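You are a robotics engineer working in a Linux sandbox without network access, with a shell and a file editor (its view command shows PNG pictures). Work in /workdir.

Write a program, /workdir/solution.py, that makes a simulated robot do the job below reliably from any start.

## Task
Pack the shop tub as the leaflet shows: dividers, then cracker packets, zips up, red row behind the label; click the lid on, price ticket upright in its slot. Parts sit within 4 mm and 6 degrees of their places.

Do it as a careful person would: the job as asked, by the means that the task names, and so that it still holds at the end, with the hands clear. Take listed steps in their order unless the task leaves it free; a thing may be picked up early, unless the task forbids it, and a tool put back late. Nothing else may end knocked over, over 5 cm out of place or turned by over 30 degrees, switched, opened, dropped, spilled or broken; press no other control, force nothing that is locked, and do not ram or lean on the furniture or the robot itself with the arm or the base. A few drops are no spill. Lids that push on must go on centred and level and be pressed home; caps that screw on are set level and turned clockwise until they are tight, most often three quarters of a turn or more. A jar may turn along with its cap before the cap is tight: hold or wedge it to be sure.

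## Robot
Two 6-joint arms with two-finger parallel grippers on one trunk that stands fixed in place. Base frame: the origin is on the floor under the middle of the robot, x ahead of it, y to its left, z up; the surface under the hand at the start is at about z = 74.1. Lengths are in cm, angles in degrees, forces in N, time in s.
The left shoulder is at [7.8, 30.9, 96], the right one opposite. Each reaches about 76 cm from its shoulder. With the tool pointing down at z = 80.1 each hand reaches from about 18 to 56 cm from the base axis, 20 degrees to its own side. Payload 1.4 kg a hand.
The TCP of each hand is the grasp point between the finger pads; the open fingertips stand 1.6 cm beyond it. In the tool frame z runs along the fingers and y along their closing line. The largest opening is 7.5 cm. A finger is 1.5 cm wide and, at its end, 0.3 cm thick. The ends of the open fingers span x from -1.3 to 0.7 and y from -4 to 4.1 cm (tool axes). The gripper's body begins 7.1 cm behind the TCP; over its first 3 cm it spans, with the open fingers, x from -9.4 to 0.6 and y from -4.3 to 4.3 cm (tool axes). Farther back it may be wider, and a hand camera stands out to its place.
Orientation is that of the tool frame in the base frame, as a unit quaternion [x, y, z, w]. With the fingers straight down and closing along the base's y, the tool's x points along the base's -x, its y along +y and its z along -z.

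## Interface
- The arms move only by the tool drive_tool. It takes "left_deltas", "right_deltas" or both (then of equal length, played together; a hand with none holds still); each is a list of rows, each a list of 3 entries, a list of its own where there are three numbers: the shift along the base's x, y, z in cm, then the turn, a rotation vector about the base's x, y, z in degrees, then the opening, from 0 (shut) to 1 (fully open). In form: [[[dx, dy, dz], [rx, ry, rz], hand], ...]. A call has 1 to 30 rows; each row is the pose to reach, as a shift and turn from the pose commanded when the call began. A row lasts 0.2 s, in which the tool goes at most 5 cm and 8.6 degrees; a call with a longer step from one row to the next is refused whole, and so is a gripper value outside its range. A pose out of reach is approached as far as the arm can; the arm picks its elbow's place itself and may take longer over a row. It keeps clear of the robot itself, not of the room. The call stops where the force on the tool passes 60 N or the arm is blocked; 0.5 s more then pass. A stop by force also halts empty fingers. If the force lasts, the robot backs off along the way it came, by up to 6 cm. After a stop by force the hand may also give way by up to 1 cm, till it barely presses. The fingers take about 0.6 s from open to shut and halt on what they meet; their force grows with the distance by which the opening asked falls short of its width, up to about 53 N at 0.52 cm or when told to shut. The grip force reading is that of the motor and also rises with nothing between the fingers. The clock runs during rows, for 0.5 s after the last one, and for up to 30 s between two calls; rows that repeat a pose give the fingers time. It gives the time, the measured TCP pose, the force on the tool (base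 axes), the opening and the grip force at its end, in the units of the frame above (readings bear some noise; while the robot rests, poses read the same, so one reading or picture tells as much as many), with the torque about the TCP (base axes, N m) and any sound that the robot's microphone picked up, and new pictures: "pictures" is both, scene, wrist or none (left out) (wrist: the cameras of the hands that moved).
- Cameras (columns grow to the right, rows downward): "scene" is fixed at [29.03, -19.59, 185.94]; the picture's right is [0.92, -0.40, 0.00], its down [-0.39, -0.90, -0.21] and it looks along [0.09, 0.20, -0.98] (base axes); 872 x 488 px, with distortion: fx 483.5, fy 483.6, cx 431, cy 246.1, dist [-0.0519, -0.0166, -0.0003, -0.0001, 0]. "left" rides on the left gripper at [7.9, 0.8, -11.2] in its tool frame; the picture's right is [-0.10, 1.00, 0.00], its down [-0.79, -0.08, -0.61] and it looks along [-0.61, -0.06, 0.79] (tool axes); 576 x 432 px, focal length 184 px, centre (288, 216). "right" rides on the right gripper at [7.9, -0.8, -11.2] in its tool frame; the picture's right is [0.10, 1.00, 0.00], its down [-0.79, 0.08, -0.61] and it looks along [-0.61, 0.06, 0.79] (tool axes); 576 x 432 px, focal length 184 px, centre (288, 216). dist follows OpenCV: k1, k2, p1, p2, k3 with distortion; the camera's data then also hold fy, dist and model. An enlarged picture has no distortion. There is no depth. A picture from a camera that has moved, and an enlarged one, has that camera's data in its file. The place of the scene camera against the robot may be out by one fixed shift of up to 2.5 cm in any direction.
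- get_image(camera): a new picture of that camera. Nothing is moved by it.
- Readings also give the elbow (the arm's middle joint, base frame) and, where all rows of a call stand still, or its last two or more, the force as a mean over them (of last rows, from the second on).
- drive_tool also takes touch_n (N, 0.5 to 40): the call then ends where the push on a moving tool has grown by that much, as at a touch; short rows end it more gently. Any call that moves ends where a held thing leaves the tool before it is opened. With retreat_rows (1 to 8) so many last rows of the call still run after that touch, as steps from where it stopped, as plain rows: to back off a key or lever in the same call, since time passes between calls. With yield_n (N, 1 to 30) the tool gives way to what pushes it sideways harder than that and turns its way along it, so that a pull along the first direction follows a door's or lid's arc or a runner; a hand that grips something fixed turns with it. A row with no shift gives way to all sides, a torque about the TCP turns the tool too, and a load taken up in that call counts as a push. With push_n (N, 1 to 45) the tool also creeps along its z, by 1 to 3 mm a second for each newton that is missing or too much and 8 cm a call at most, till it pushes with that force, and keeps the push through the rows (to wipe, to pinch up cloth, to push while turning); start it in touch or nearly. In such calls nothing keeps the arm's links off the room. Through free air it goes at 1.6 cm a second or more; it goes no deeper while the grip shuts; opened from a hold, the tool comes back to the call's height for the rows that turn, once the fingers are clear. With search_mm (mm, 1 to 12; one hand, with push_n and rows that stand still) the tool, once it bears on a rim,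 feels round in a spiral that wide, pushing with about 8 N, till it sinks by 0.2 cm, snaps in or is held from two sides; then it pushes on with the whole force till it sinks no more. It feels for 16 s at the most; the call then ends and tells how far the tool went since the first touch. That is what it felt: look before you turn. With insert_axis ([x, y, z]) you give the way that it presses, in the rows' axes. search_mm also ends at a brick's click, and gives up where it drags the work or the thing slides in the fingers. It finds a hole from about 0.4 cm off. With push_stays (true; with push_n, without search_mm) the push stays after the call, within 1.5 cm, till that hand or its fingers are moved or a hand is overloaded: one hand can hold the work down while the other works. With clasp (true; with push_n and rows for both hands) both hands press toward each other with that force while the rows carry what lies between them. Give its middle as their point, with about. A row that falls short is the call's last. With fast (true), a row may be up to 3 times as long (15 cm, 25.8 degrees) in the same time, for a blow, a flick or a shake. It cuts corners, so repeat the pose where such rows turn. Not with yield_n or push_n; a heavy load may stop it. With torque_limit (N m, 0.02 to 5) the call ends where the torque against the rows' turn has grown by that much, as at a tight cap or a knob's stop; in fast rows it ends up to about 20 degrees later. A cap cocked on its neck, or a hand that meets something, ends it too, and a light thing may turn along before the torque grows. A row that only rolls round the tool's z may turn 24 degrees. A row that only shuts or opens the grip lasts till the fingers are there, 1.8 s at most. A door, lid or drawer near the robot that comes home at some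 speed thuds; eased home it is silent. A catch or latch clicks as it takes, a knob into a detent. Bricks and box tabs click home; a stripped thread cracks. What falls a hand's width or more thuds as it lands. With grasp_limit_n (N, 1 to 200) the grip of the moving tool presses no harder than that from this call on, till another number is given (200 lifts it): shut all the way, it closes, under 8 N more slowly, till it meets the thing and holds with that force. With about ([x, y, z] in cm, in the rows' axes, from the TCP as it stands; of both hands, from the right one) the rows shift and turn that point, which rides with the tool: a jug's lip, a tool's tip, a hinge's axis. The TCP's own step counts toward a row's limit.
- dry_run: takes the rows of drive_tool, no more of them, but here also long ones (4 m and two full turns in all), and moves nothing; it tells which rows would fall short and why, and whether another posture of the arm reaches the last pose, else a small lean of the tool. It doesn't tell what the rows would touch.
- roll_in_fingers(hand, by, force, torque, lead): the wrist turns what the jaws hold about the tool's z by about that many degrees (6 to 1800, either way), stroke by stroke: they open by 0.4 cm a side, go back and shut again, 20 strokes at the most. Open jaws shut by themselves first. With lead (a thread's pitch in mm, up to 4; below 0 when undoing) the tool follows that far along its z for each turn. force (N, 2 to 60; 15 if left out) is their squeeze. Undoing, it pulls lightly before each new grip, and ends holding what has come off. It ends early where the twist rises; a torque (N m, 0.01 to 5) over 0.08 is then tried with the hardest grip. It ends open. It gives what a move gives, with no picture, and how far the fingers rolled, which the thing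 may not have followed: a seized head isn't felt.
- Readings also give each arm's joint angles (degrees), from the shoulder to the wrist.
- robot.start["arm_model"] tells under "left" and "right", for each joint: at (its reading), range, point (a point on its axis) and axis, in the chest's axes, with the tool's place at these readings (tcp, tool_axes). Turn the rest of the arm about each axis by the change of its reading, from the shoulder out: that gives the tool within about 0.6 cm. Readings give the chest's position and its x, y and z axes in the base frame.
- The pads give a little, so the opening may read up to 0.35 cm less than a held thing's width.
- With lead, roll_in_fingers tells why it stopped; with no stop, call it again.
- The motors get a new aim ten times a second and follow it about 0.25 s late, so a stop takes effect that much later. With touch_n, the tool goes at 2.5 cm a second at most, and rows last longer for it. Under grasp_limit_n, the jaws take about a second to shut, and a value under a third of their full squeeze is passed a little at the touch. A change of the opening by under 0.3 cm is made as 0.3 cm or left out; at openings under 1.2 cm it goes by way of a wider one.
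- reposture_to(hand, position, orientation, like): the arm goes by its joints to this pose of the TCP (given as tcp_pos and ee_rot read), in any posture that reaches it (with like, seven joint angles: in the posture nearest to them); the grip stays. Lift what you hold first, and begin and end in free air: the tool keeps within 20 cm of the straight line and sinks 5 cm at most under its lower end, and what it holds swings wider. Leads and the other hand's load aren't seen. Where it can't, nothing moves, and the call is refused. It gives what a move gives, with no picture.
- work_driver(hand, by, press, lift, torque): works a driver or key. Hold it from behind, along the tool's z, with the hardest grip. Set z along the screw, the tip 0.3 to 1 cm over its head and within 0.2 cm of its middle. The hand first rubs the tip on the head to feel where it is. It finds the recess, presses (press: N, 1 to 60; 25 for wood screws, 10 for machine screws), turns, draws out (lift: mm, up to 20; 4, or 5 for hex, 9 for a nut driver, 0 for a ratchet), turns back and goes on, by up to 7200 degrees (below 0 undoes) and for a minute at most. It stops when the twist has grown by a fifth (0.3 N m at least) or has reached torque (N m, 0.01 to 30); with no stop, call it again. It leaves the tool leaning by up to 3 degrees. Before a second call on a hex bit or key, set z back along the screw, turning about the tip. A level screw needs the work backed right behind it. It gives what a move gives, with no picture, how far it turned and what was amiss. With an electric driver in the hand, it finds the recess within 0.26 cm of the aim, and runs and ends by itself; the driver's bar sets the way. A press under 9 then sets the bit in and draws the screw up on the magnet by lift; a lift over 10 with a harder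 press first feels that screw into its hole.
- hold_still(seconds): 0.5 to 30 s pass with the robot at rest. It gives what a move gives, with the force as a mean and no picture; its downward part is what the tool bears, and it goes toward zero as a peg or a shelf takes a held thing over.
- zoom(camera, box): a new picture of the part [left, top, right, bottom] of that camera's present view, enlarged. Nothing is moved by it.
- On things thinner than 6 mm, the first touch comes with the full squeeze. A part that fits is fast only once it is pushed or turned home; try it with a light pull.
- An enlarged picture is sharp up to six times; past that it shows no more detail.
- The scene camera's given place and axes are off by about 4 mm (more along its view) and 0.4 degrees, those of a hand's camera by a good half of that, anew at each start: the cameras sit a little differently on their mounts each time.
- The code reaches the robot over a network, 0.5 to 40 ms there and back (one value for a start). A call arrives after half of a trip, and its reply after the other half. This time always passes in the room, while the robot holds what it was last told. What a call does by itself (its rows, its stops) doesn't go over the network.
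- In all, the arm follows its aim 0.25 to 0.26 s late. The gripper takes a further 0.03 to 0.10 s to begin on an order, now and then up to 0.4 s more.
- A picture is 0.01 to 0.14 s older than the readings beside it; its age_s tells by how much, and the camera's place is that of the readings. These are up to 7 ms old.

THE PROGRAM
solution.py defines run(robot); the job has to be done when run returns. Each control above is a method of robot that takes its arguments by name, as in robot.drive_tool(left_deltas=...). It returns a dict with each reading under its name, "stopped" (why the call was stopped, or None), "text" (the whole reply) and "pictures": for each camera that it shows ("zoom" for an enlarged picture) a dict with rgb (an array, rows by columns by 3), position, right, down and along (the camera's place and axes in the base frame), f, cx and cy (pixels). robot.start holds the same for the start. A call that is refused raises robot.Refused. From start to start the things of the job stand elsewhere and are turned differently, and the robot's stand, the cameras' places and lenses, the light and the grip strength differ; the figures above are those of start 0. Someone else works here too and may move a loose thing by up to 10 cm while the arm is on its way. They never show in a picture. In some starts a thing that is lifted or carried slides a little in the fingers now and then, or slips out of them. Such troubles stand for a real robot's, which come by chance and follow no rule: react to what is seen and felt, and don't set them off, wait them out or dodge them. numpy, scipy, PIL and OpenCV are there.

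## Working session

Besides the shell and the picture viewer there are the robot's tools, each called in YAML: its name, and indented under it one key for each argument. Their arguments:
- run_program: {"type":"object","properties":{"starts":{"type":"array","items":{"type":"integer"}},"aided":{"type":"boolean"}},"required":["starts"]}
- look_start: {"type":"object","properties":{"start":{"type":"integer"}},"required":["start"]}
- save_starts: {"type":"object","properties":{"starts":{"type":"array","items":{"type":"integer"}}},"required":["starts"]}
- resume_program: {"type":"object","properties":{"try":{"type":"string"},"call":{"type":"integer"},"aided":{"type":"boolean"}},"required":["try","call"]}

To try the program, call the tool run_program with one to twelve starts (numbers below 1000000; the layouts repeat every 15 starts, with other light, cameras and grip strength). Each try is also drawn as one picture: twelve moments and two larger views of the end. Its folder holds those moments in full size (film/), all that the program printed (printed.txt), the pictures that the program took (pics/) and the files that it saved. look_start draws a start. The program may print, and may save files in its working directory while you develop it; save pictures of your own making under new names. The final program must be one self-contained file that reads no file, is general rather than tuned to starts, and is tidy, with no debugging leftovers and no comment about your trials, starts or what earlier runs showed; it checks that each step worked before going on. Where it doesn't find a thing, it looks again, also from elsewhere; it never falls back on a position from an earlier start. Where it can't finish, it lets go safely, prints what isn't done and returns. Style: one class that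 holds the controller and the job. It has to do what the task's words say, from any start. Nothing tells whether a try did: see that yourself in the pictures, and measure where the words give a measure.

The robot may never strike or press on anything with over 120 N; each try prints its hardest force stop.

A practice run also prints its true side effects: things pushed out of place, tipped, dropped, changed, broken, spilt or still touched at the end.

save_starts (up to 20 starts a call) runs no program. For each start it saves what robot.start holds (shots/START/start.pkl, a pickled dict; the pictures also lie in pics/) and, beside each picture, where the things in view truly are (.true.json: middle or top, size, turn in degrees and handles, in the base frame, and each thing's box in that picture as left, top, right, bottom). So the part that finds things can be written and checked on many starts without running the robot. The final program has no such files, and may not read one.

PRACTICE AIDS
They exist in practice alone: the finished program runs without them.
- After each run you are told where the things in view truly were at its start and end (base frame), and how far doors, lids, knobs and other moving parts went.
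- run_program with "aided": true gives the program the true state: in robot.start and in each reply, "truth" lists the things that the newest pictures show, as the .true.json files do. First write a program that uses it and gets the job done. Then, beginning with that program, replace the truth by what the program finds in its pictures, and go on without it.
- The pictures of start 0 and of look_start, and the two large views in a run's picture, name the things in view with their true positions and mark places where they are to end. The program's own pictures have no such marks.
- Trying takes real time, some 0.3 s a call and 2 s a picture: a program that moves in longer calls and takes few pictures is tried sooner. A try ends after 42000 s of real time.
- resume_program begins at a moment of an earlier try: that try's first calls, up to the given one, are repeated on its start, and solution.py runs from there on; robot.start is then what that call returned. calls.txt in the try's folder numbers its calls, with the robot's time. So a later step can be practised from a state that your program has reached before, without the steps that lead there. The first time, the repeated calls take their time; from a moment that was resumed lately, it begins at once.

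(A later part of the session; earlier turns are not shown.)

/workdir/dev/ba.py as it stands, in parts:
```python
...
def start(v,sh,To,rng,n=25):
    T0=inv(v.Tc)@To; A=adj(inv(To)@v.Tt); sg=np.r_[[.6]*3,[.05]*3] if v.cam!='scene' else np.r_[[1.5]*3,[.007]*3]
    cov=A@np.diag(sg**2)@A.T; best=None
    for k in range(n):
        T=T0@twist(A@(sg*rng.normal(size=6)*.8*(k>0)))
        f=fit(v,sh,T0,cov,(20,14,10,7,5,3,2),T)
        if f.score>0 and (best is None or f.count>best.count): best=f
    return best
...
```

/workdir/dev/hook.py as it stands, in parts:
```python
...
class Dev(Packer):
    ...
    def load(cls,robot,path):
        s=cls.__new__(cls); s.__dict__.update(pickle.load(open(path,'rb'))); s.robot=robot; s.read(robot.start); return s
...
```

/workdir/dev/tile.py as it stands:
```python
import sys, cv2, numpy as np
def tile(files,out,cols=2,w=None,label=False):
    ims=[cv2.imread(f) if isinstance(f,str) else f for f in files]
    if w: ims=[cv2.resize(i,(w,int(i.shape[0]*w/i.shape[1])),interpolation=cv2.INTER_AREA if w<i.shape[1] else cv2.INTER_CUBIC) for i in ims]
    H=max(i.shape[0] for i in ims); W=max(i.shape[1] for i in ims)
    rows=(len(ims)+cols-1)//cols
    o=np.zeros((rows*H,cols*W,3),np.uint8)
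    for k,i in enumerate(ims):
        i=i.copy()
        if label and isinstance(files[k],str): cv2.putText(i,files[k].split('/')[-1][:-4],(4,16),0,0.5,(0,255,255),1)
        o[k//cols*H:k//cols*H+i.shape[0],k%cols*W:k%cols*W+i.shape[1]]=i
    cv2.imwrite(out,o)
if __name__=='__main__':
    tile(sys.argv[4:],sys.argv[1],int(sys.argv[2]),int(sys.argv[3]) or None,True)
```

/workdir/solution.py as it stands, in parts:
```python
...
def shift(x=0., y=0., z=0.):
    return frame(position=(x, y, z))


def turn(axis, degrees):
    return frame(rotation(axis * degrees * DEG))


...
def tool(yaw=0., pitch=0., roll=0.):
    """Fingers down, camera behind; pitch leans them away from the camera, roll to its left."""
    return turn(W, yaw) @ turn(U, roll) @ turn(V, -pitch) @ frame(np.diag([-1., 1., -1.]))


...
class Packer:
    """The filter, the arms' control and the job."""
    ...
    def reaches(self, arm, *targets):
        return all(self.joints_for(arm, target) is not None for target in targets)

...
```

run_program:
  starts: [6,0]
  aided: true

```text
start 6: the program ran to its end; ended at 54 s after 33 calls; force stops 0; side effects: none; picture: runs/009_start6/film.png
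truly, at the start (base frame, cm): shop tub middle [58.0, -6.0, 79.6], turned -117.0 degrees; red cracker packet middle [50.3, -31.1, 79.6], turned -129.0 degrees; red cracker packet middle [62.1, -31.9, 79.6], turned -129.0 degrees; red cracker packet middle [42.2, -33.4, 79.6], turned -129.0 degrees; orange cracker packet middle [50.9, -22.7, 79.6], turned -129.0 degrees; orange cracker packet middle [53.4, -42.5, 79.6], turned -129.0 degrees; orange cracker packet middle [54.0, -34.2, 79.6], turned -129.0 degrees; green cracker packet middle [58.4, -28.9, 79.6], turned -129.0 degrees; green cracker packet middle [46.5, -28.1, 79.6], turned -129.0 degrees; green cracker packet middle [49.7, -39.5, 79.6], turned -129.0 degrees; white cracker packet middle [57.8, -37.2, 79.6], turned -129.0 degrees; white cracker packet middle [54.6, -25.8, 79.6], turned -129.0 degrees; white cracker packet middle [45.9, -36.4, 79.6], turned -129.0 degrees; short divider middle [48.2, 20.0, 78.0], turned -78.0 degrees; short divider middle [50.7, 20.5, 78.0], turned -78.0 degrees; long divider middle [53.1, 21.0, 78.0], turned -78.0 degrees
truly, at the end (base frame, cm): shop tub middle [58.0, -6.0, 79.6], turned -117.0 degrees; red cracker packet middle [50.3, -31.1, 79.6], turned -129.0 degrees; red cracker packet middle [62.1, -31.9, 79.6], turned -129.0 degrees; red cracker packet middle [42.2, -33.4, 79.6], turned -129.0 degrees; orange cracker packet middle [50.9, -22.7, 79.6], turned -129.0 degrees; orange cracker packet middle [53.4, -42.5, 79.6], turned -129.0 degrees; orange cracker packet middle [54.0, -34.2, 79.6], turned -129.0 degrees; green cracker packet middle [58.4, -28.9, 79.6], turned -129.0 degrees; green cracker packet middle [46.5, -28.1, 79.6], turned -129.0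 degrees; green cracker packet middle [49.7, -39.5, 79.6], turned -129.0 degrees; white cracker packet middle [57.8, -37.2, 79.6], turned -129.0 degrees; white cracker packet middle [54.6, -25.8, 79.6], turned -129.0 degrees; white cracker packet middle [45.9, -36.4, 79.6], turned -129.0 degrees; short divider middle [48.2, 20.0, 78.0], turned -78.0 degrees; short divider middle [50.7, 20.5, 78.0], turned -78.0 degrees; long divider middle [53.1, 21.0, 78.0], turned -78.0 degrees
.7 -1.8 -0.7]  
  v007 r find 1.2s tub ok sc 0.87 n 194 sur 1.2 d [0. 0. 0. 0. 0. 0.] f 340
     at [  57.91   -5.25   74.22 -116.2 ]
t29.4 r [ 27.71 -35.78  98.02] err [-0.31  0.18  0.01 -0.17  0.22  0.15] w 7.5 F [ 1.5  0.4 -0.1]  
t31.0 l [ 36.59  30.92 103.12] err [-0.07  0.05 -0.08 -0.16  0.04 -0.04] w 7.5 F [ 0.7 -0.8  1.2]  
  v008 l find 1.6s rack ok sc 0.56 n 263 sur 1.2 d [0. 0. 0. 0. 0. 0.] f 229
     at [ 53.58  20.71  74.38 -77.79]
t34.4 l [47.3  20.84 95.29] err [ 0.08  0.09  0.17  0.04  0.12 -0.07] w 7.5 F [-1.7  0.  -0.1]  
  v009 l track rack ok sc 0.89 n 423 sur 7.1 d [ 0.53 -0.51  0.02  1.55 -0.25 -0.09] f 442
t37.5 l [48.92 22.36 92.86] err [-0.12 -0.08  0.07  0.12 -0.36 -0.15] w 7.5 F [-0.1 -0.1  0.3]  
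  v010 l track rack ok sc 0.91 n 451 sur 3.8 d [-0.36 -0.15  0.    0.25 -0.16  0.24] f 379
t41.0 l [49.39 14.9  94.47] err [ 0.06  0.   -0.05 -0.27 -0.33  0.38] w 7.5 F [-0.6  0.1  0. ]  
  v011 l track rack ok sc 0.91 n 439 sur 10.4 d [-0.36  0.69  0.03  0.29  0.02  0.43] f 414
t44.5 l [44.89 18.95 92.78] err [ 0.03  0.03 -0.17  0.96 -0.15 -0.  ] w 7.5 F [ 0.  -0.3  0.5]  
  v012 l track rack ok sc 0.85 n 440 sur 1.5 d [ 0.03 -0.16  0.1   0.05  0.06 -0.08] f 379
t47.6 l [42.48 30.83 98.07] err [-0.11 -0.01  0.14  0.24 -0.35  0.07] w 7.5 F [1.3 0.6 1.3]  
  v013 l track rack ok sc 0.87 n 425 sur 3.1 d [ 0.1  -0.2   0.15 -0.01 -0.07 -0.27] f 577
t50.0 l [ 52.7   33.36 103.96] err [ 0.2  -0.06  0.07 -0.63 -0.47 -0.26] w 7.5 F [-2.8  0.  -1.8]  
  v014 l find 1.0s lid ok sc 1.00 n 116 sur 0.3 d [0. 0. 0. 0. 0. 0.] f 276
     at [ 72.21  30.78  74.61 -93.53]
t53.9 l [ 42.     2.82 103.02] err [ 0.11 -0.04 -0.15  0.13  0.2   0.12] w 7.5 F [-0.3 -0.6  0.1]  
  v015 l find 1.2s tub ok sc 0.80 n 178 sur 0.6 d [0. 0. 0. 0. 0. 0.] f 332
     at [  56.13   -6.8    74.6  -116.76]
level [0.6] [0.68] scale -0.0073 0.0052
left off [-0.15  0.19 -0.92  5.21 -2.5   0.75] [0.98 0.46 0.65 0.75 0.24 0.43] base [ 0.18  0.   -0.76] seat [-0.03 -0.06 -0.18 -0.05  0.09  0.07] [0.1  0.13 0.15 0.17 0.2  0.22]
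right off [-0.04  0.16  0.34  0.57 -1.63  2.4 ] [0.99 0.5  0.71 0.77 0.28 0.56] base [ 0.05 -0.02 -0.16] seat [-0.04 -0.11 -0.04  0.12  0.02  0.05] [0.12 0.14 0.16 0.19 0.21 0.23]
tub [  56.13   -6.8    74.6  -116.76]
rack [ 51.76  20.56  74.59 -78.02]
tray [  51.89  -32.13   74.59 -128.63]
lid [ 72.23  30.85  74.6  -93.57]
SAVED survey t 53.9
true scale 1.0013 [('shop tub', [58.0, -6.0, 79.6], -117.0), ('long divider', [53.1, 21.0, 78.0], -78.0)]
real 43 s

start 0: the program ran to its end; ended at 61 s after 37 calls; force stops 0; side effects: none; picture: runs/009_start0/film.png
truly, at the start (base frame, cm): shop tub middle [52.2, 3.5, 78.8], turned -78.0 degrees; red cracker packet middle [49.8, -26.6, 78.8], turned -62.0 degrees; red cracker packet middle [55.0, -16.4, 78.8], turned -62.0 degrees; red cracker packet middle [48.8, -34.6, 78.8], turned -62.0 degrees; orange cracker packet middle [42.7, -22.9, 78.8], turned -62.0 degrees; orange cracker packet middle [61.1, -28.1, 78.8], turned -62.0 degrees; orange cracker packet middle [53.9, -24.4, 78.8], turned -62.0 degrees; green cracker packet middle [50.9, -18.6, 78.8], turned -62.0 degrees; green cracker packet middle [45.7, -28.7, 78.8], turned -62.0 degrees; green cracker packet middle [57.0, -30.3, 78.8], turned -62.0 degrees; white cracker packet middle [58.0, -22.3, 78.8], turned -62.0 degrees; white cracker packet middle [46.8, -20.8, 78.8], turned -62.0 degrees; white cracker packet middle [52.9, -32.4, 78.8], turned -62.0 degrees; short divider middle [42.7, 33.9, 77.2], turned -127.0 degrees; short divider middle [44.6, 32.5, 77.2], turned -127.0 degrees; long divider middle [46.5, 31.0, 77.2], turned -127.0 degrees
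truly, at the end (base frame, cm): shop tub middle [52.2, 3.5, 78.8], turned -78.0 degrees; red cracker packet middle [49.8, -26.6, 78.8], turned -62.0 degrees; red cracker packet middle [55.0, -16.4, 78.8], turned -62.0 degrees; red cracker packet middle [48.8, -34.6, 78.8], turned -62.0 degrees; orange cracker packet middle [42.7, -22.9, 78.8], turned -62.0 degrees; orange cracker packet middle [61.1, -28.1, 78.8], turned -62.0 degrees; orange cracker packet middle [53.9, -24.4, 78.8], turned -62.0 degrees; green cracker packet middle [50.9, -18.6, 78.8], turned -62.0 degrees; green cracker packet middle [45.7, -28.7, 78.8], turned -62.0 degrees; green cracker packet middle [57.0, -30.3, 78.8], turned -62.0 degrees; white cracker packet middle [58.0, -22.3, 78.8], turned -62.0 degrees; white cracker packet middle [46.8, -20.8, 78.8], turned -62.0 degrees; white cracker packet middle [52.9, -32.4, 78.8], turned -62.0 degrees; short divider middle [42.7, 33.9, 77.2], turned -127.0 degrees; short divider middle [44.6, 32.5, 77.2], turned -127.0 degrees; long divider middle [46.5, 31.0, 77.2], turned -127.0 degrees
     0.     74.09    0.  ]
t32.4 l [39.85 35.88 97.38] err [0.14 0.14 0.01 0.35 0.01 0.12] w 7.5 F [-0.4 -0.3  0. ]  
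  v009 l find 1.9s rack FAIL sc 0.21 n 105 sur 0.2 d [0. 0. 0. 0. 0. 0.] f 214
     at [-100.      0.     74.09    0.  ]
t36.9 l [38.93 26.58 97.42] err [ 0.14  0.16  0.05  0.02 -0.01  0.53] w 7.5 F [ 0.9 -0.3  0.7]  
  v010 l find 1.8s rack ok sc 0.57 n 278 sur 0.0 d [0. 0. 0. 0. 0. 0.] f 221
     at [  47.65   31.51   74.1  -130.51]
t40.5 l [41.42 30.95 95.06] err [-0.16 -0.14  0.18 -0.05 -0.11 -0.64] w 7.5 F [ 0.8 -0.3  0.1]  
  v011 l track rack ok sc 0.82 n 406 sur 5.4 d [ 0.01 -0.81 -0.27 -0.61  0.53  0.2 ] f 457
t43.6 l [43.51 34.42 92.39] err [ 0.14  0.02 -0.06 -0.01  0.1   0.21] w 7.5 F [-0.3  0.2 -0.8]  
  v012 l track rack ok sc 0.80 n 460 sur 0.7 d [ 0.07 -0.24 -0.13 -0.14  0.08  0.02] f 358
t47.2 l [47.82 27.43 92.84] err [-0.02 -0.03 -0.08 -0.14 -0.12  0.36] w 7.5 F [ 1.4 -0.8  0.9]  
  v013 l track rack ok sc 0.83 n 457 sur 1.1 d [ 0.05 -0.14  0.11 -0.14  0.06 -0.26] f 402
t50.8 l [40.3  29.34 92.55] err [-0.09  0.12  0.05  0.2   0.21  0.09] w 7.5 F [-0.1 -0.8  0.2]  
  v014 l track rack ok sc 0.77 n 377 sur 0.4 d [ 0.04  0.07  0.03  0.09  0.1  -0.15] f 402
t53.9 l [35.29 40.43 97.29] err [ 0.01  0.02 -0.14  0.38 -0.35 -0.3 ] w 7.5 F [-0.4 -0.3 -0.5]  
  v015 l track rack ok sc 0.71 n 299 sur 2.9 d [-0.04 -0.12 -0.15 -0.16  0.54 -0.19] f 577
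t56.6 l [ 52.61  33.52 103.88] err [ 0.05 -0.03  0.02 -0.13  0.04  0.28] w 7.5 F [-1.3  0.1 -0.8]  
  v016 l find 1.0s lid ok sc 1.00 n 116 sur 0.2 d [0. 0. 0. 0. 0. 0.] f 282
     at [ 75.84  33.8   74.08 -70.9 ]
t60.6 l [ 41.84   2.84 103.13] err [-0.08 -0.05 -0.12 -0.23 -0.12 -0.33] w 7.5 F [-0.4  0.8 -0.7]  
  v017 l find 1.1s tub ok sc 0.90 n 199 sur 1.1 d [0. 0. 0. 0. 0. 0.] f 340
     at [ 53.05   3.41  74.1  -77.92]
level [0.11] [0.68] scale -0.0254 0.0053
left off [-0.05 -0.1   0.02  0.11  0.62  3.07] [0.98 0.38 0.72 0.8  0.25 0.51] base [ 0.05 -0.01  0.1 ] seat [-0.14  0.01 -0.06  0.07  0.    0.04] [0.11 0.13 0.14 0.17 0.21 0.22]
right off [ 0.04  0.38 -0.91  4.29  1.7  -1.89] [0.99 0.48 0.66 0.73 0.28 0.57] base [ 0.11  0.11 -0.2 ] seat [-0.06 -0.06  0.02  0.01 -0.02 -0.  ] [0.12 0.14 0.16 0.18 0.22 0.23]
tub [ 53.05   3.41  74.1  -77.92]
rack [  46.73   31.82   74.11 -127.18]
tray [ 51.07 -26.37  74.11 -61.9 ]
lid [ 75.77  33.81  74.11 -70.95]
SAVED survey t 60.6
true scale 0.9642 [('shop tub', [52.2, 3.5, 78.8], -78.0), ('long divider', [46.5, 31.0, 77.2], -127.0)]
real 51 s
```

```bash
cd /workdir; grep -v '^t' runs/009_start0/printed.txt | head -20; python3 dev/tile.py dev/a.png 2 576 runs/009_start0/o008.jpg runs/009_start0/o009.jpg runs/009_start0/o010.jpg runs/009_start6/o008.jpg
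```

```text
  v001 r find 1.3s tray ok sc 0.95 n 140 sur 1.3 d [0. 0. 0. 0. 0. 0.] f 271
     at [ 51.61 -25.71  73.79 -63.14]
  v002 r track tray ok sc 0.87 n 147 sur 1.2 d [-0.18 -0.07  0.    0.59  0.29  0.32] f 402
  v003 r track tray ok sc 0.99 n 217 sur 0.9 d [-0.13 -0.24  0.01 -0.13  0.03  0.14] f 316
  v004 r track tray ok sc 0.83 n 207 sur 5.7 d [-0.11  0.68  0.17  0.25  0.06  0.29] f 324
  v005 r track tray ok sc 0.84 n 201 sur 1.3 d [ 0.05 -0.19  0.07  0.03 -0.05 -0.07] f 332
  v006 r track tray ok sc 1.00 n 175 sur 0.8 d [ 0.1  -0.03 -0.03 -0.12  0.09 -0.26] f 474
  v007 r find 1.2s tub ok sc 0.92 n 203 sur 1.4 d [0. 0. 0. 0. 0. 0.] f 340
     at [ 51.55   3.64  74.08 -77.72]
  v008 l find 1.6s rack FAIL sc 0.30 n 151 sur 0.4 d [0. 0. 0. 0. 0. 0.] f 233
     at [-100.      0.     74.09    0.  ]
  v009 l find 1.9s rack FAIL sc 0.21 n 105 sur 0.2 d [0. 0. 0. 0. 0. 0.] f 214
     at [-100.      0.     74.09    0.  ]
  v010 l find 1.8s rack ok sc 0.57 n 278 sur 0.0 d [0. 0. 0. 0. 0. 0.] f 221
     at [  47.65   31.51   74.1  -130.51]
  v011 l track rack ok sc 0.82 n 406 sur 5.4 d [ 0.01 -0.81 -0.27 -0.61  0.53  0.2 ] f 457
  v012 l track rack ok sc 0.80 n 460 sur 0.7 d [ 0.07 -0.24 -0.13 -0.14  0.08  0.02] f 358
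  v013 l track rack ok sc 0.83 n 457 sur 1.1 d [ 0.05 -0.14  0.11 -0.14  0.06 -0.26] f 402
  v014 l track rack ok sc 0.77 n 377 sur 0.4 d [ 0.04  0.07  0.03  0.09  0.1  -0.15] f 402
  v015 l track rack ok sc 0.71 n 299 sur 2.9 d [-0.04 -0.12 -0.15 -0.16  0.54 -0.19] f 577
```

View /workdir/dev/a.png

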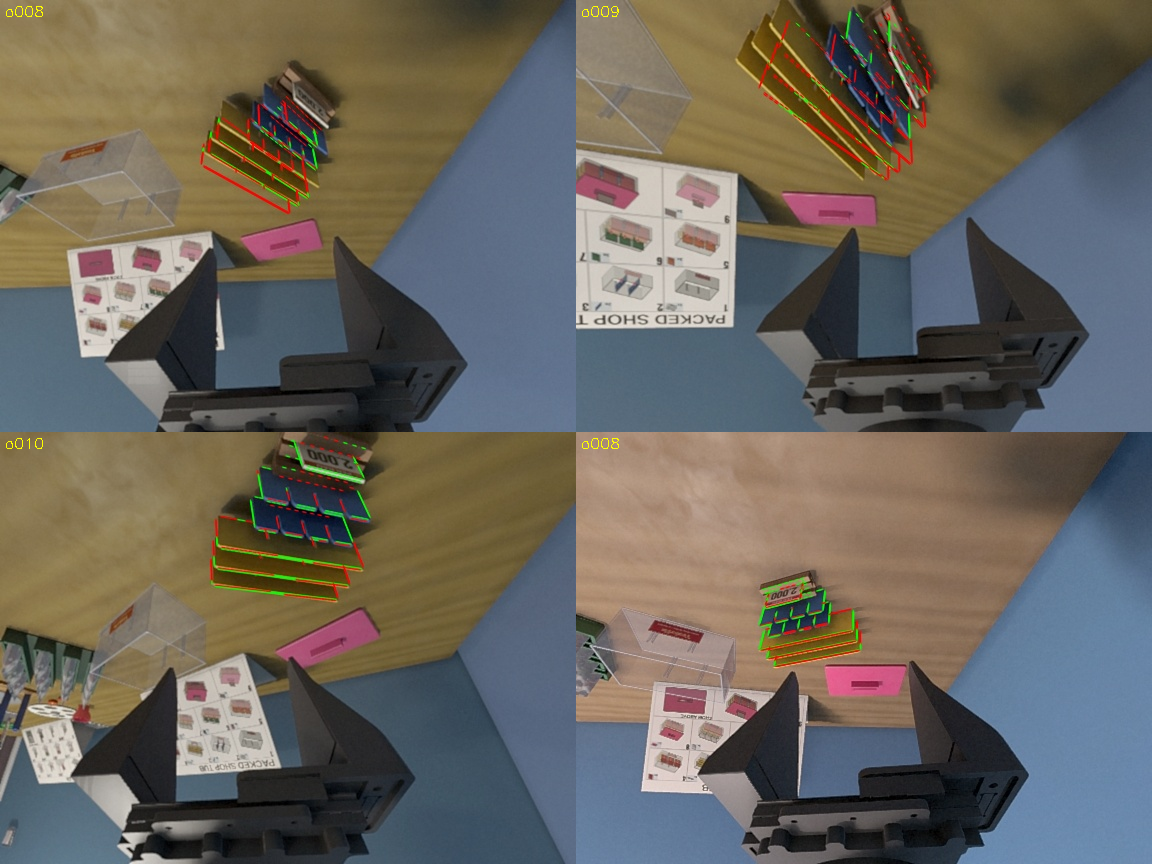

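```bash
cd /workdir; cat > dev/lay.py <<'EOF'
import json,pickle,numpy as np,cv2
LID={0:(75,33),2:(75,30),3:(80,36),4:(73.6,34),5:(74,23),6:(74.6,33.2),7:(63,39.5),8:(80,27),9:(78.6,23.5),10:(79.5,38),11:(58,38),12:(69.5,46),13:(70,49.5),14:(64,22),1:(72,35)}
out={};ims=[]
for s in range(15):
    S=pickle.load(open(f'shots/{s}/start.pkl','rb')); p=S['pictures']['scene']
    T={}
    for c in('scene','left','right'):
        for t in json.load(open(f'shots/{s}/pics/000_{c}.true.json'))['things']: T[(t['name'],tuple(t['centre']))]=t
    T=list(T.values()); tub=[t for t in T if 'tub' in t['name']][0]; z=tub['foot_top_z'][0]
    k=4.; xs=np.arange(100,15,-1/k); ys=np.arange(70,-60,-1/k)
    P=np.stack([np.tile(xs[:,None],(1,len(ys))),np.tile(ys,(len(xs),1)),np.full((len(xs),len(ys)),z+.5)],-1)
    d=(P-p['position'])@np.array([p['right'],p['down'],p['along']]).T; n=d[...,:2]/d[...,2:]
    if 'dist' in p: r=(n**2).sum(-1,keepdims=True); n=n*(1+p['dist'][0]*r+p['dist'][1]*r*r)
    im=cv2.remap(p['rgb'][:,:,::-1].copy(),(n[...,0]*p['f']+p['cx']).astype(np.float32),(n[...,1]*p['f']+p['cy']).astype(np.float32),cv2.INTER_LINEAR)
    px=lambda x,y:(int((70-y)*k),int((100-x)*k))
    for sh in(30,-30):
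        cv2.circle(im,px(6,sh),int(52*k),(255,255,0),1)
    cv2.circle(im,px(6,30),int(66*k),(0,255,255),1)
    def box(c,yaw,a,b,col):
        R=np.array([[np.cos(np.radians(yaw)),-np.sin(np.radians(yaw))],[np.sin(np.radians(yaw)),np.cos(np.radians(yaw))]])
        cv2.polylines(im,[np.array([px(*(np.array(c[:2])+R@q)) for q in((a[0],b[0]),(a[1],b[0]),(a[1],b[1]),(a[0],b[1]))])],True,col,1)
    box(tub['centre'],tub['yaw'],(-9.4,9.4),(-6,6),(255,255,255)); box((38,0),-90,(-9.4,9.4),(-6,6),(0,0,255))
    pk=[t for t in T if 'packet' in t['name']]; lg=[t for t in T if 'long' in t['name']]
    tr=np.mean([t['centre'] for t in pk],0); box(tr,pk[0]['yaw'],(-10.4,10.4),(-8.8,8.8),(0,255,0))
    lg=min(lg,key=lambda t:t['centre'][0]); box(lg['centre'],lg['yaw'],(-4.1,4.1),(-8.4,5.9),(255,0,255)); box(lg['centre'],lg['yaw'],(-9,9),(0,5),(255,0,255))
    cv2.putText(im,str(s),(4,20),0,.7,(0,255,255),2); ims.append(im)
    out[s]=dict(tub=(*tub['centre'][:2],tub['yaw']),tray=(*tr[:2],pk[0]['yaw']),rack=(*lg['centre'][:2],lg['yaw']),z=z,s=tub['size'][0]/18.875)
pickle.dump(out,open('dev/layouts.pkl','wb'))
import sys; sys.path.insert(0,'dev'); from tile import tile
tile(ims,'dev/a.png',4,420)
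EOF
python3 dev/lay.py
```

```text
(no output)
```

View /workdir/dev/a.png

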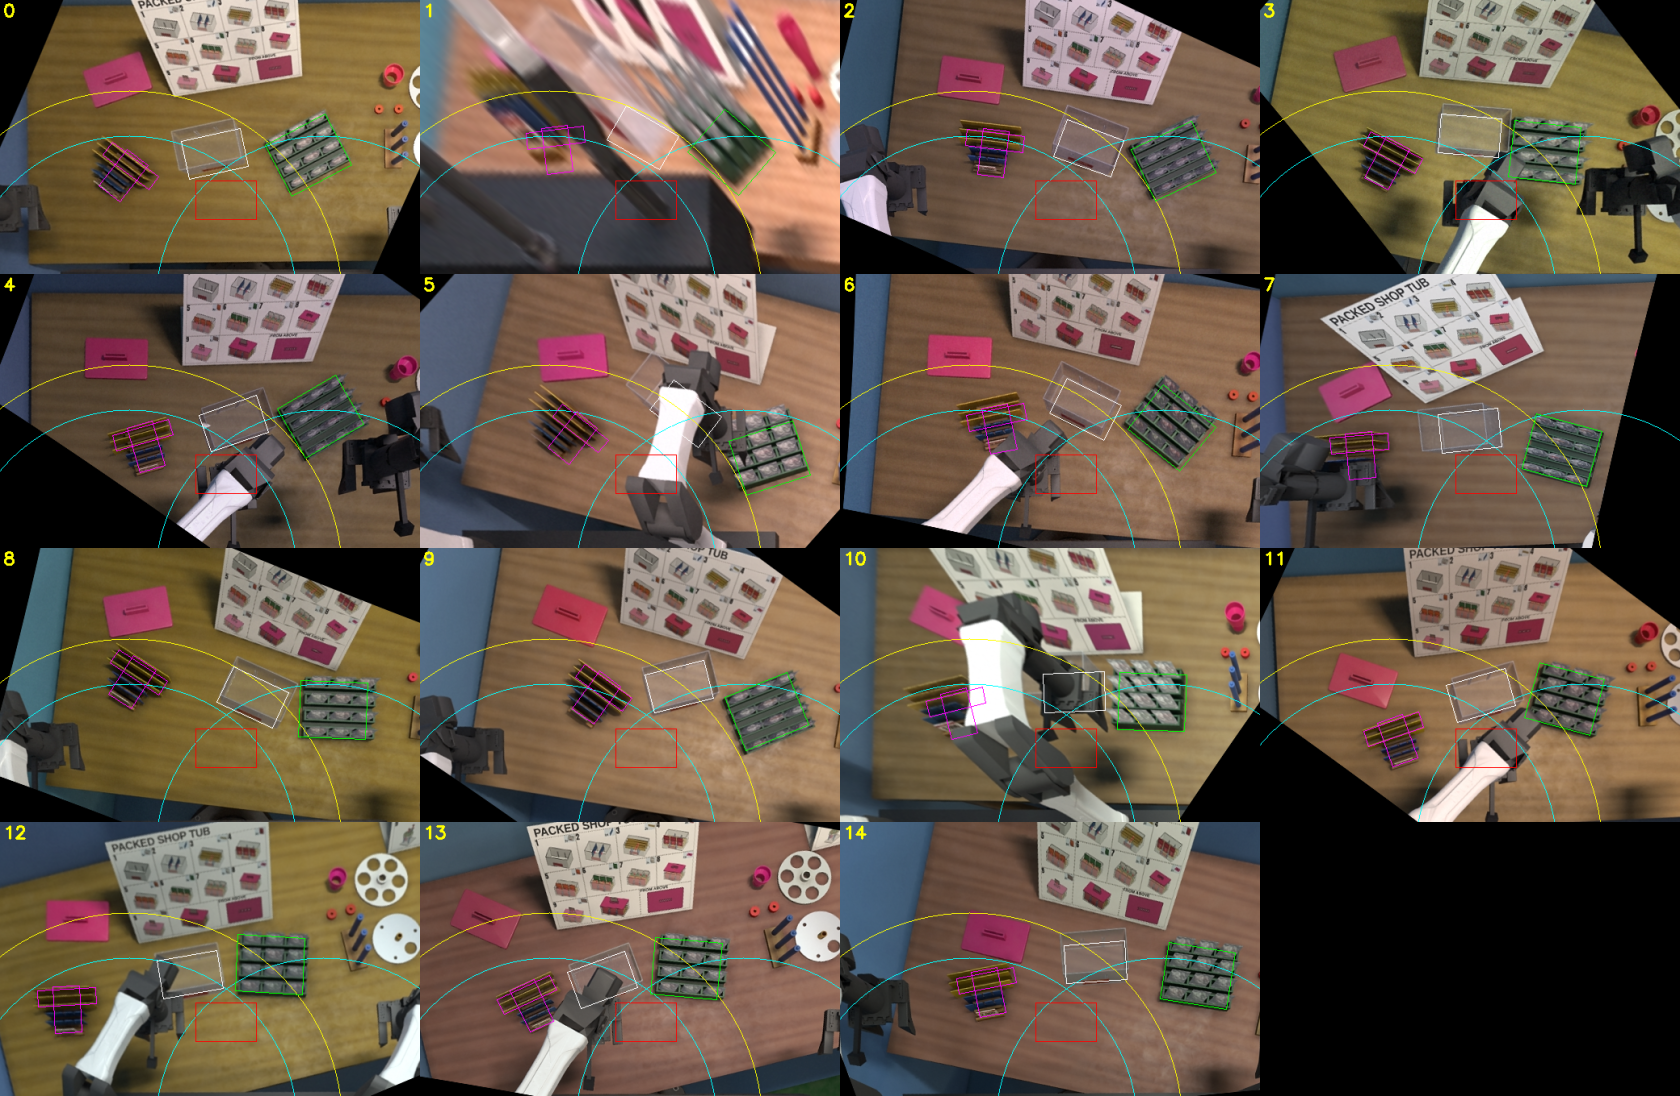

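```bash
cd /workdir; cat > dev/t.py <<'EOF'
import sys,pickle,time; sys.path.insert(0,'.')
from solution import *
class R: start=pickle.load(open('shots/6/start.pkl','rb'))
s=Packer(R); a=s.left
def reach(Rt,z):
    lo,hi=40,90
    if not s.reaches(a,shift(6+55,30,z)@Rt) and not s.reaches(a,shift(6+lo,30,z)@Rt): return 0
    if s.reaches(a,shift(6+55,30,z)@Rt): lo=55
    for _ in range(10):
        m=(lo+hi)/2
        if s.reaches(a,shift(6+m,30,z)@Rt): lo=m
        else: hi=m
    return lo
print('tilt   ',list(range(0,81,10)))
for z in (76,82,91):
  for yaw in (0,45,70,90,105,114):
    print(z,yaw,np.round([reach(turn(V,-t)@tool(yaw),z) for t in range(0,81,10)],1))
EOF
python3 dev/t.py
```

```text
tilt    [0, 10, 20, 30, 40, 50, 60, 70, 80]
76 0 [48.5 52.7 57.1 61.3 65.2 68.7 71.5 73.6 74.7]
76 45 [49.7 54.  58.2 62.3 66.1 69.4 72.  73.8 74.5]
76 70 [51.2 55.5 59.6 63.6 67.2 70.3 72.6 74.  74.3]
76 90 [52.7 56.9 61.  64.9 68.3 71.1 73.1 74.1 74.1]
76 105 [53.9 58.1 62.1 65.9 69.2 71.8 73.5 74.3 73.9]
76 114 [54.5 58.7 62.8 66.5 69.7 72.2 73.8 74.3 73.8]
82 0 [47.7 51.9 56.2 60.5 64.7 68.5 71.7 74.2 75.7]
82 45 [48.9 53.1 57.4 61.7 65.7 69.3 72.3 74.4 75.7]
82 70 [50.4 54.6 58.9 63.1 67.  70.3 73.  74.8 75.7]
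82 90 [51.9 56.1 60.4 64.5 68.2 71.3 73.7 75.2 75.6]
82 105 [53.  57.3 61.5 65.5 69.1 72.1 74.2 75.4 75.6]
82 114 [53.7 58.  62.2 66.1 69.6 72.5 74.5 75.6 75.6]
91 0 [44.1 49.1 53.5 58.  62.6 66.8 70.6 73.7 75.9]
91 45 [45.3 50.4 54.8 59.3 63.7 67.8 71.3 74.2 76.1]
91 70 [46.8 52.  56.4 60.9 65.2 69.  72.3 74.8 76.4]
91 90 [48.3 53.5 58.  62.4 66.6 70.2 73.3 75.4 76.6]
91 105 [49.4 54.7 59.2 63.6 67.6 71.2 73.9 75.8 76.8]
91 114 [50.1 55.4 59.9 64.2 68.2 71.7 74.3 76.1 76.9]
```

```bash
cd /workdir; cat > dev/t.py <<'EOF'
import sys,pickle,time; sys.path.insert(0,'.')
from solution import *
class R: start=pickle.load(open('shots/6/start.pkl','rb'))
s=Packer(R); L=pickle.load(open('dev/layouts.pkl','rb'))
def need(a,T,h,lift,pitches):
    out=[]
    for flip in (0,180):
        best=99
        for roll in (0,3,6,9,12,15,18,21,24,27):
            if any(s.reaches(a,*[T@shift(z=h+l)@tool(flip,p,sg*roll) for l in(0,lift)]) for p in pitches for sg in (1,-1)): best=roll; break
        out.append(best)
    return out
for k,l in L.items():
    T=shift(*l['rack'][:2],l['z'])@turn(W,l['rack'][2])
    r=[need(s.left,T@shift(0,v),5.6,1.5,(10,20,30)) for v in (-2.5,0,2.5,5)]
    T=shift(*l['tray'][:2],l['z'])@turn(W,l['tray'][2])
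    p=np.array([need(s.right,T@shift(u*6.85,v*4.81),8,3,(10,20,30)) for v in (-1.5,-.5,.5,1.5) for u in(-1,0,1)])
    print(k,'rack',' '.join('%d/%d'%tuple(x) for x in r),'  tray',' '.join('%d/%d'%tuple(x) for x in p).replace('99','-'))
EOF
python3 dev/t.py
```

```text
0 rack 99/0 99/0 99/0 99/0   tray 0/- 0/- 0/- 0/- 0/- 0/- 0/- 0/- 0/- 0/- 0/- 3/-
1 rack 0/0 0/0 0/0 3/6   tray -/0 -/0 -/0 -/0 -/0 -/0 -/0 -/0 -/0 -/0 -/0 -/0
2 rack 0/0 0/0 0/0 3/3   tray 0/- 0/- 0/- 0/- 0/- 0/- 0/- 0/- 0/- 0/- 0/- 0/-
3 rack 15/0 9/0 3/0 0/0   tray -/0 -/0 12/0 -/0 -/0 -/0 -/0 -/0 -/0 -/9 -/3 -/3
4 rack 0/0 0/0 0/0 0/0   tray 0/- 0/- 0/- 0/- 0/- 0/- 0/- 0/- 0/- 0/- 6/- 12/-
5 rack 12/0 6/0 0/0 0/0   tray 0/- 0/- 0/- 0/- 0/- 0/- 0/- 0/- 0/- 0/- 0/- 0/-
6 rack 0/0 0/0 0/0 0/3   tray -/0 -/0 -/0 -/0 -/0 -/0 -/0 -/0 -/0 -/0 -/0 -/0
7 rack 0/0 0/0 0/0 0/0   tray -/0 -/0 -/0 -/0 -/0 -/0 -/0 -/0 -/0 -/0 -/0 -/0
8 rack 99/0 99/0 99/0 99/6   tray 0/0 0/0 3/0 0/0 0/0 3/0 0/0 0/0 3/0 -/0 0/0 -/3
9 rack 0/0 0/0 3/0 9/6   tray 0/- 0/- 0/- 0/- 0/- 0/- 0/- 0/- 0/- 0/- 0/- 0/-
10 rack 0/0 0/0 0/0 0/0   tray 3/0 0/0 0/0 3/0 0/0 0/0 -/0 0/0 0/0 -/6 -/6 -/6
11 rack 0/0 0/0 0/0 0/0   tray -/0 -/0 -/0 -/0 -/0 -/0 -/0 -/0 -/0 -/6 -/3 -/0
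12 rack 0/0 0/0 0/0 0/0   tray -/0 3/0 3/0 -/0 -/0 -/0 -/9 -/3 -/0 -/21 -/21 -/12
13 rack 0/0 0/0 0/0 0/0   tray -/0 -/0 -/0 -/0 -/0 -/0 -/6 -/0 -/0 -/18 -/12 -/9
14 rack 0/0 0/0 0/0 0/0   tray -/0 18/0 21/0 -/0 -/0 -/0 -/0 -/0 -/0 -/9 -/9 -/12
```

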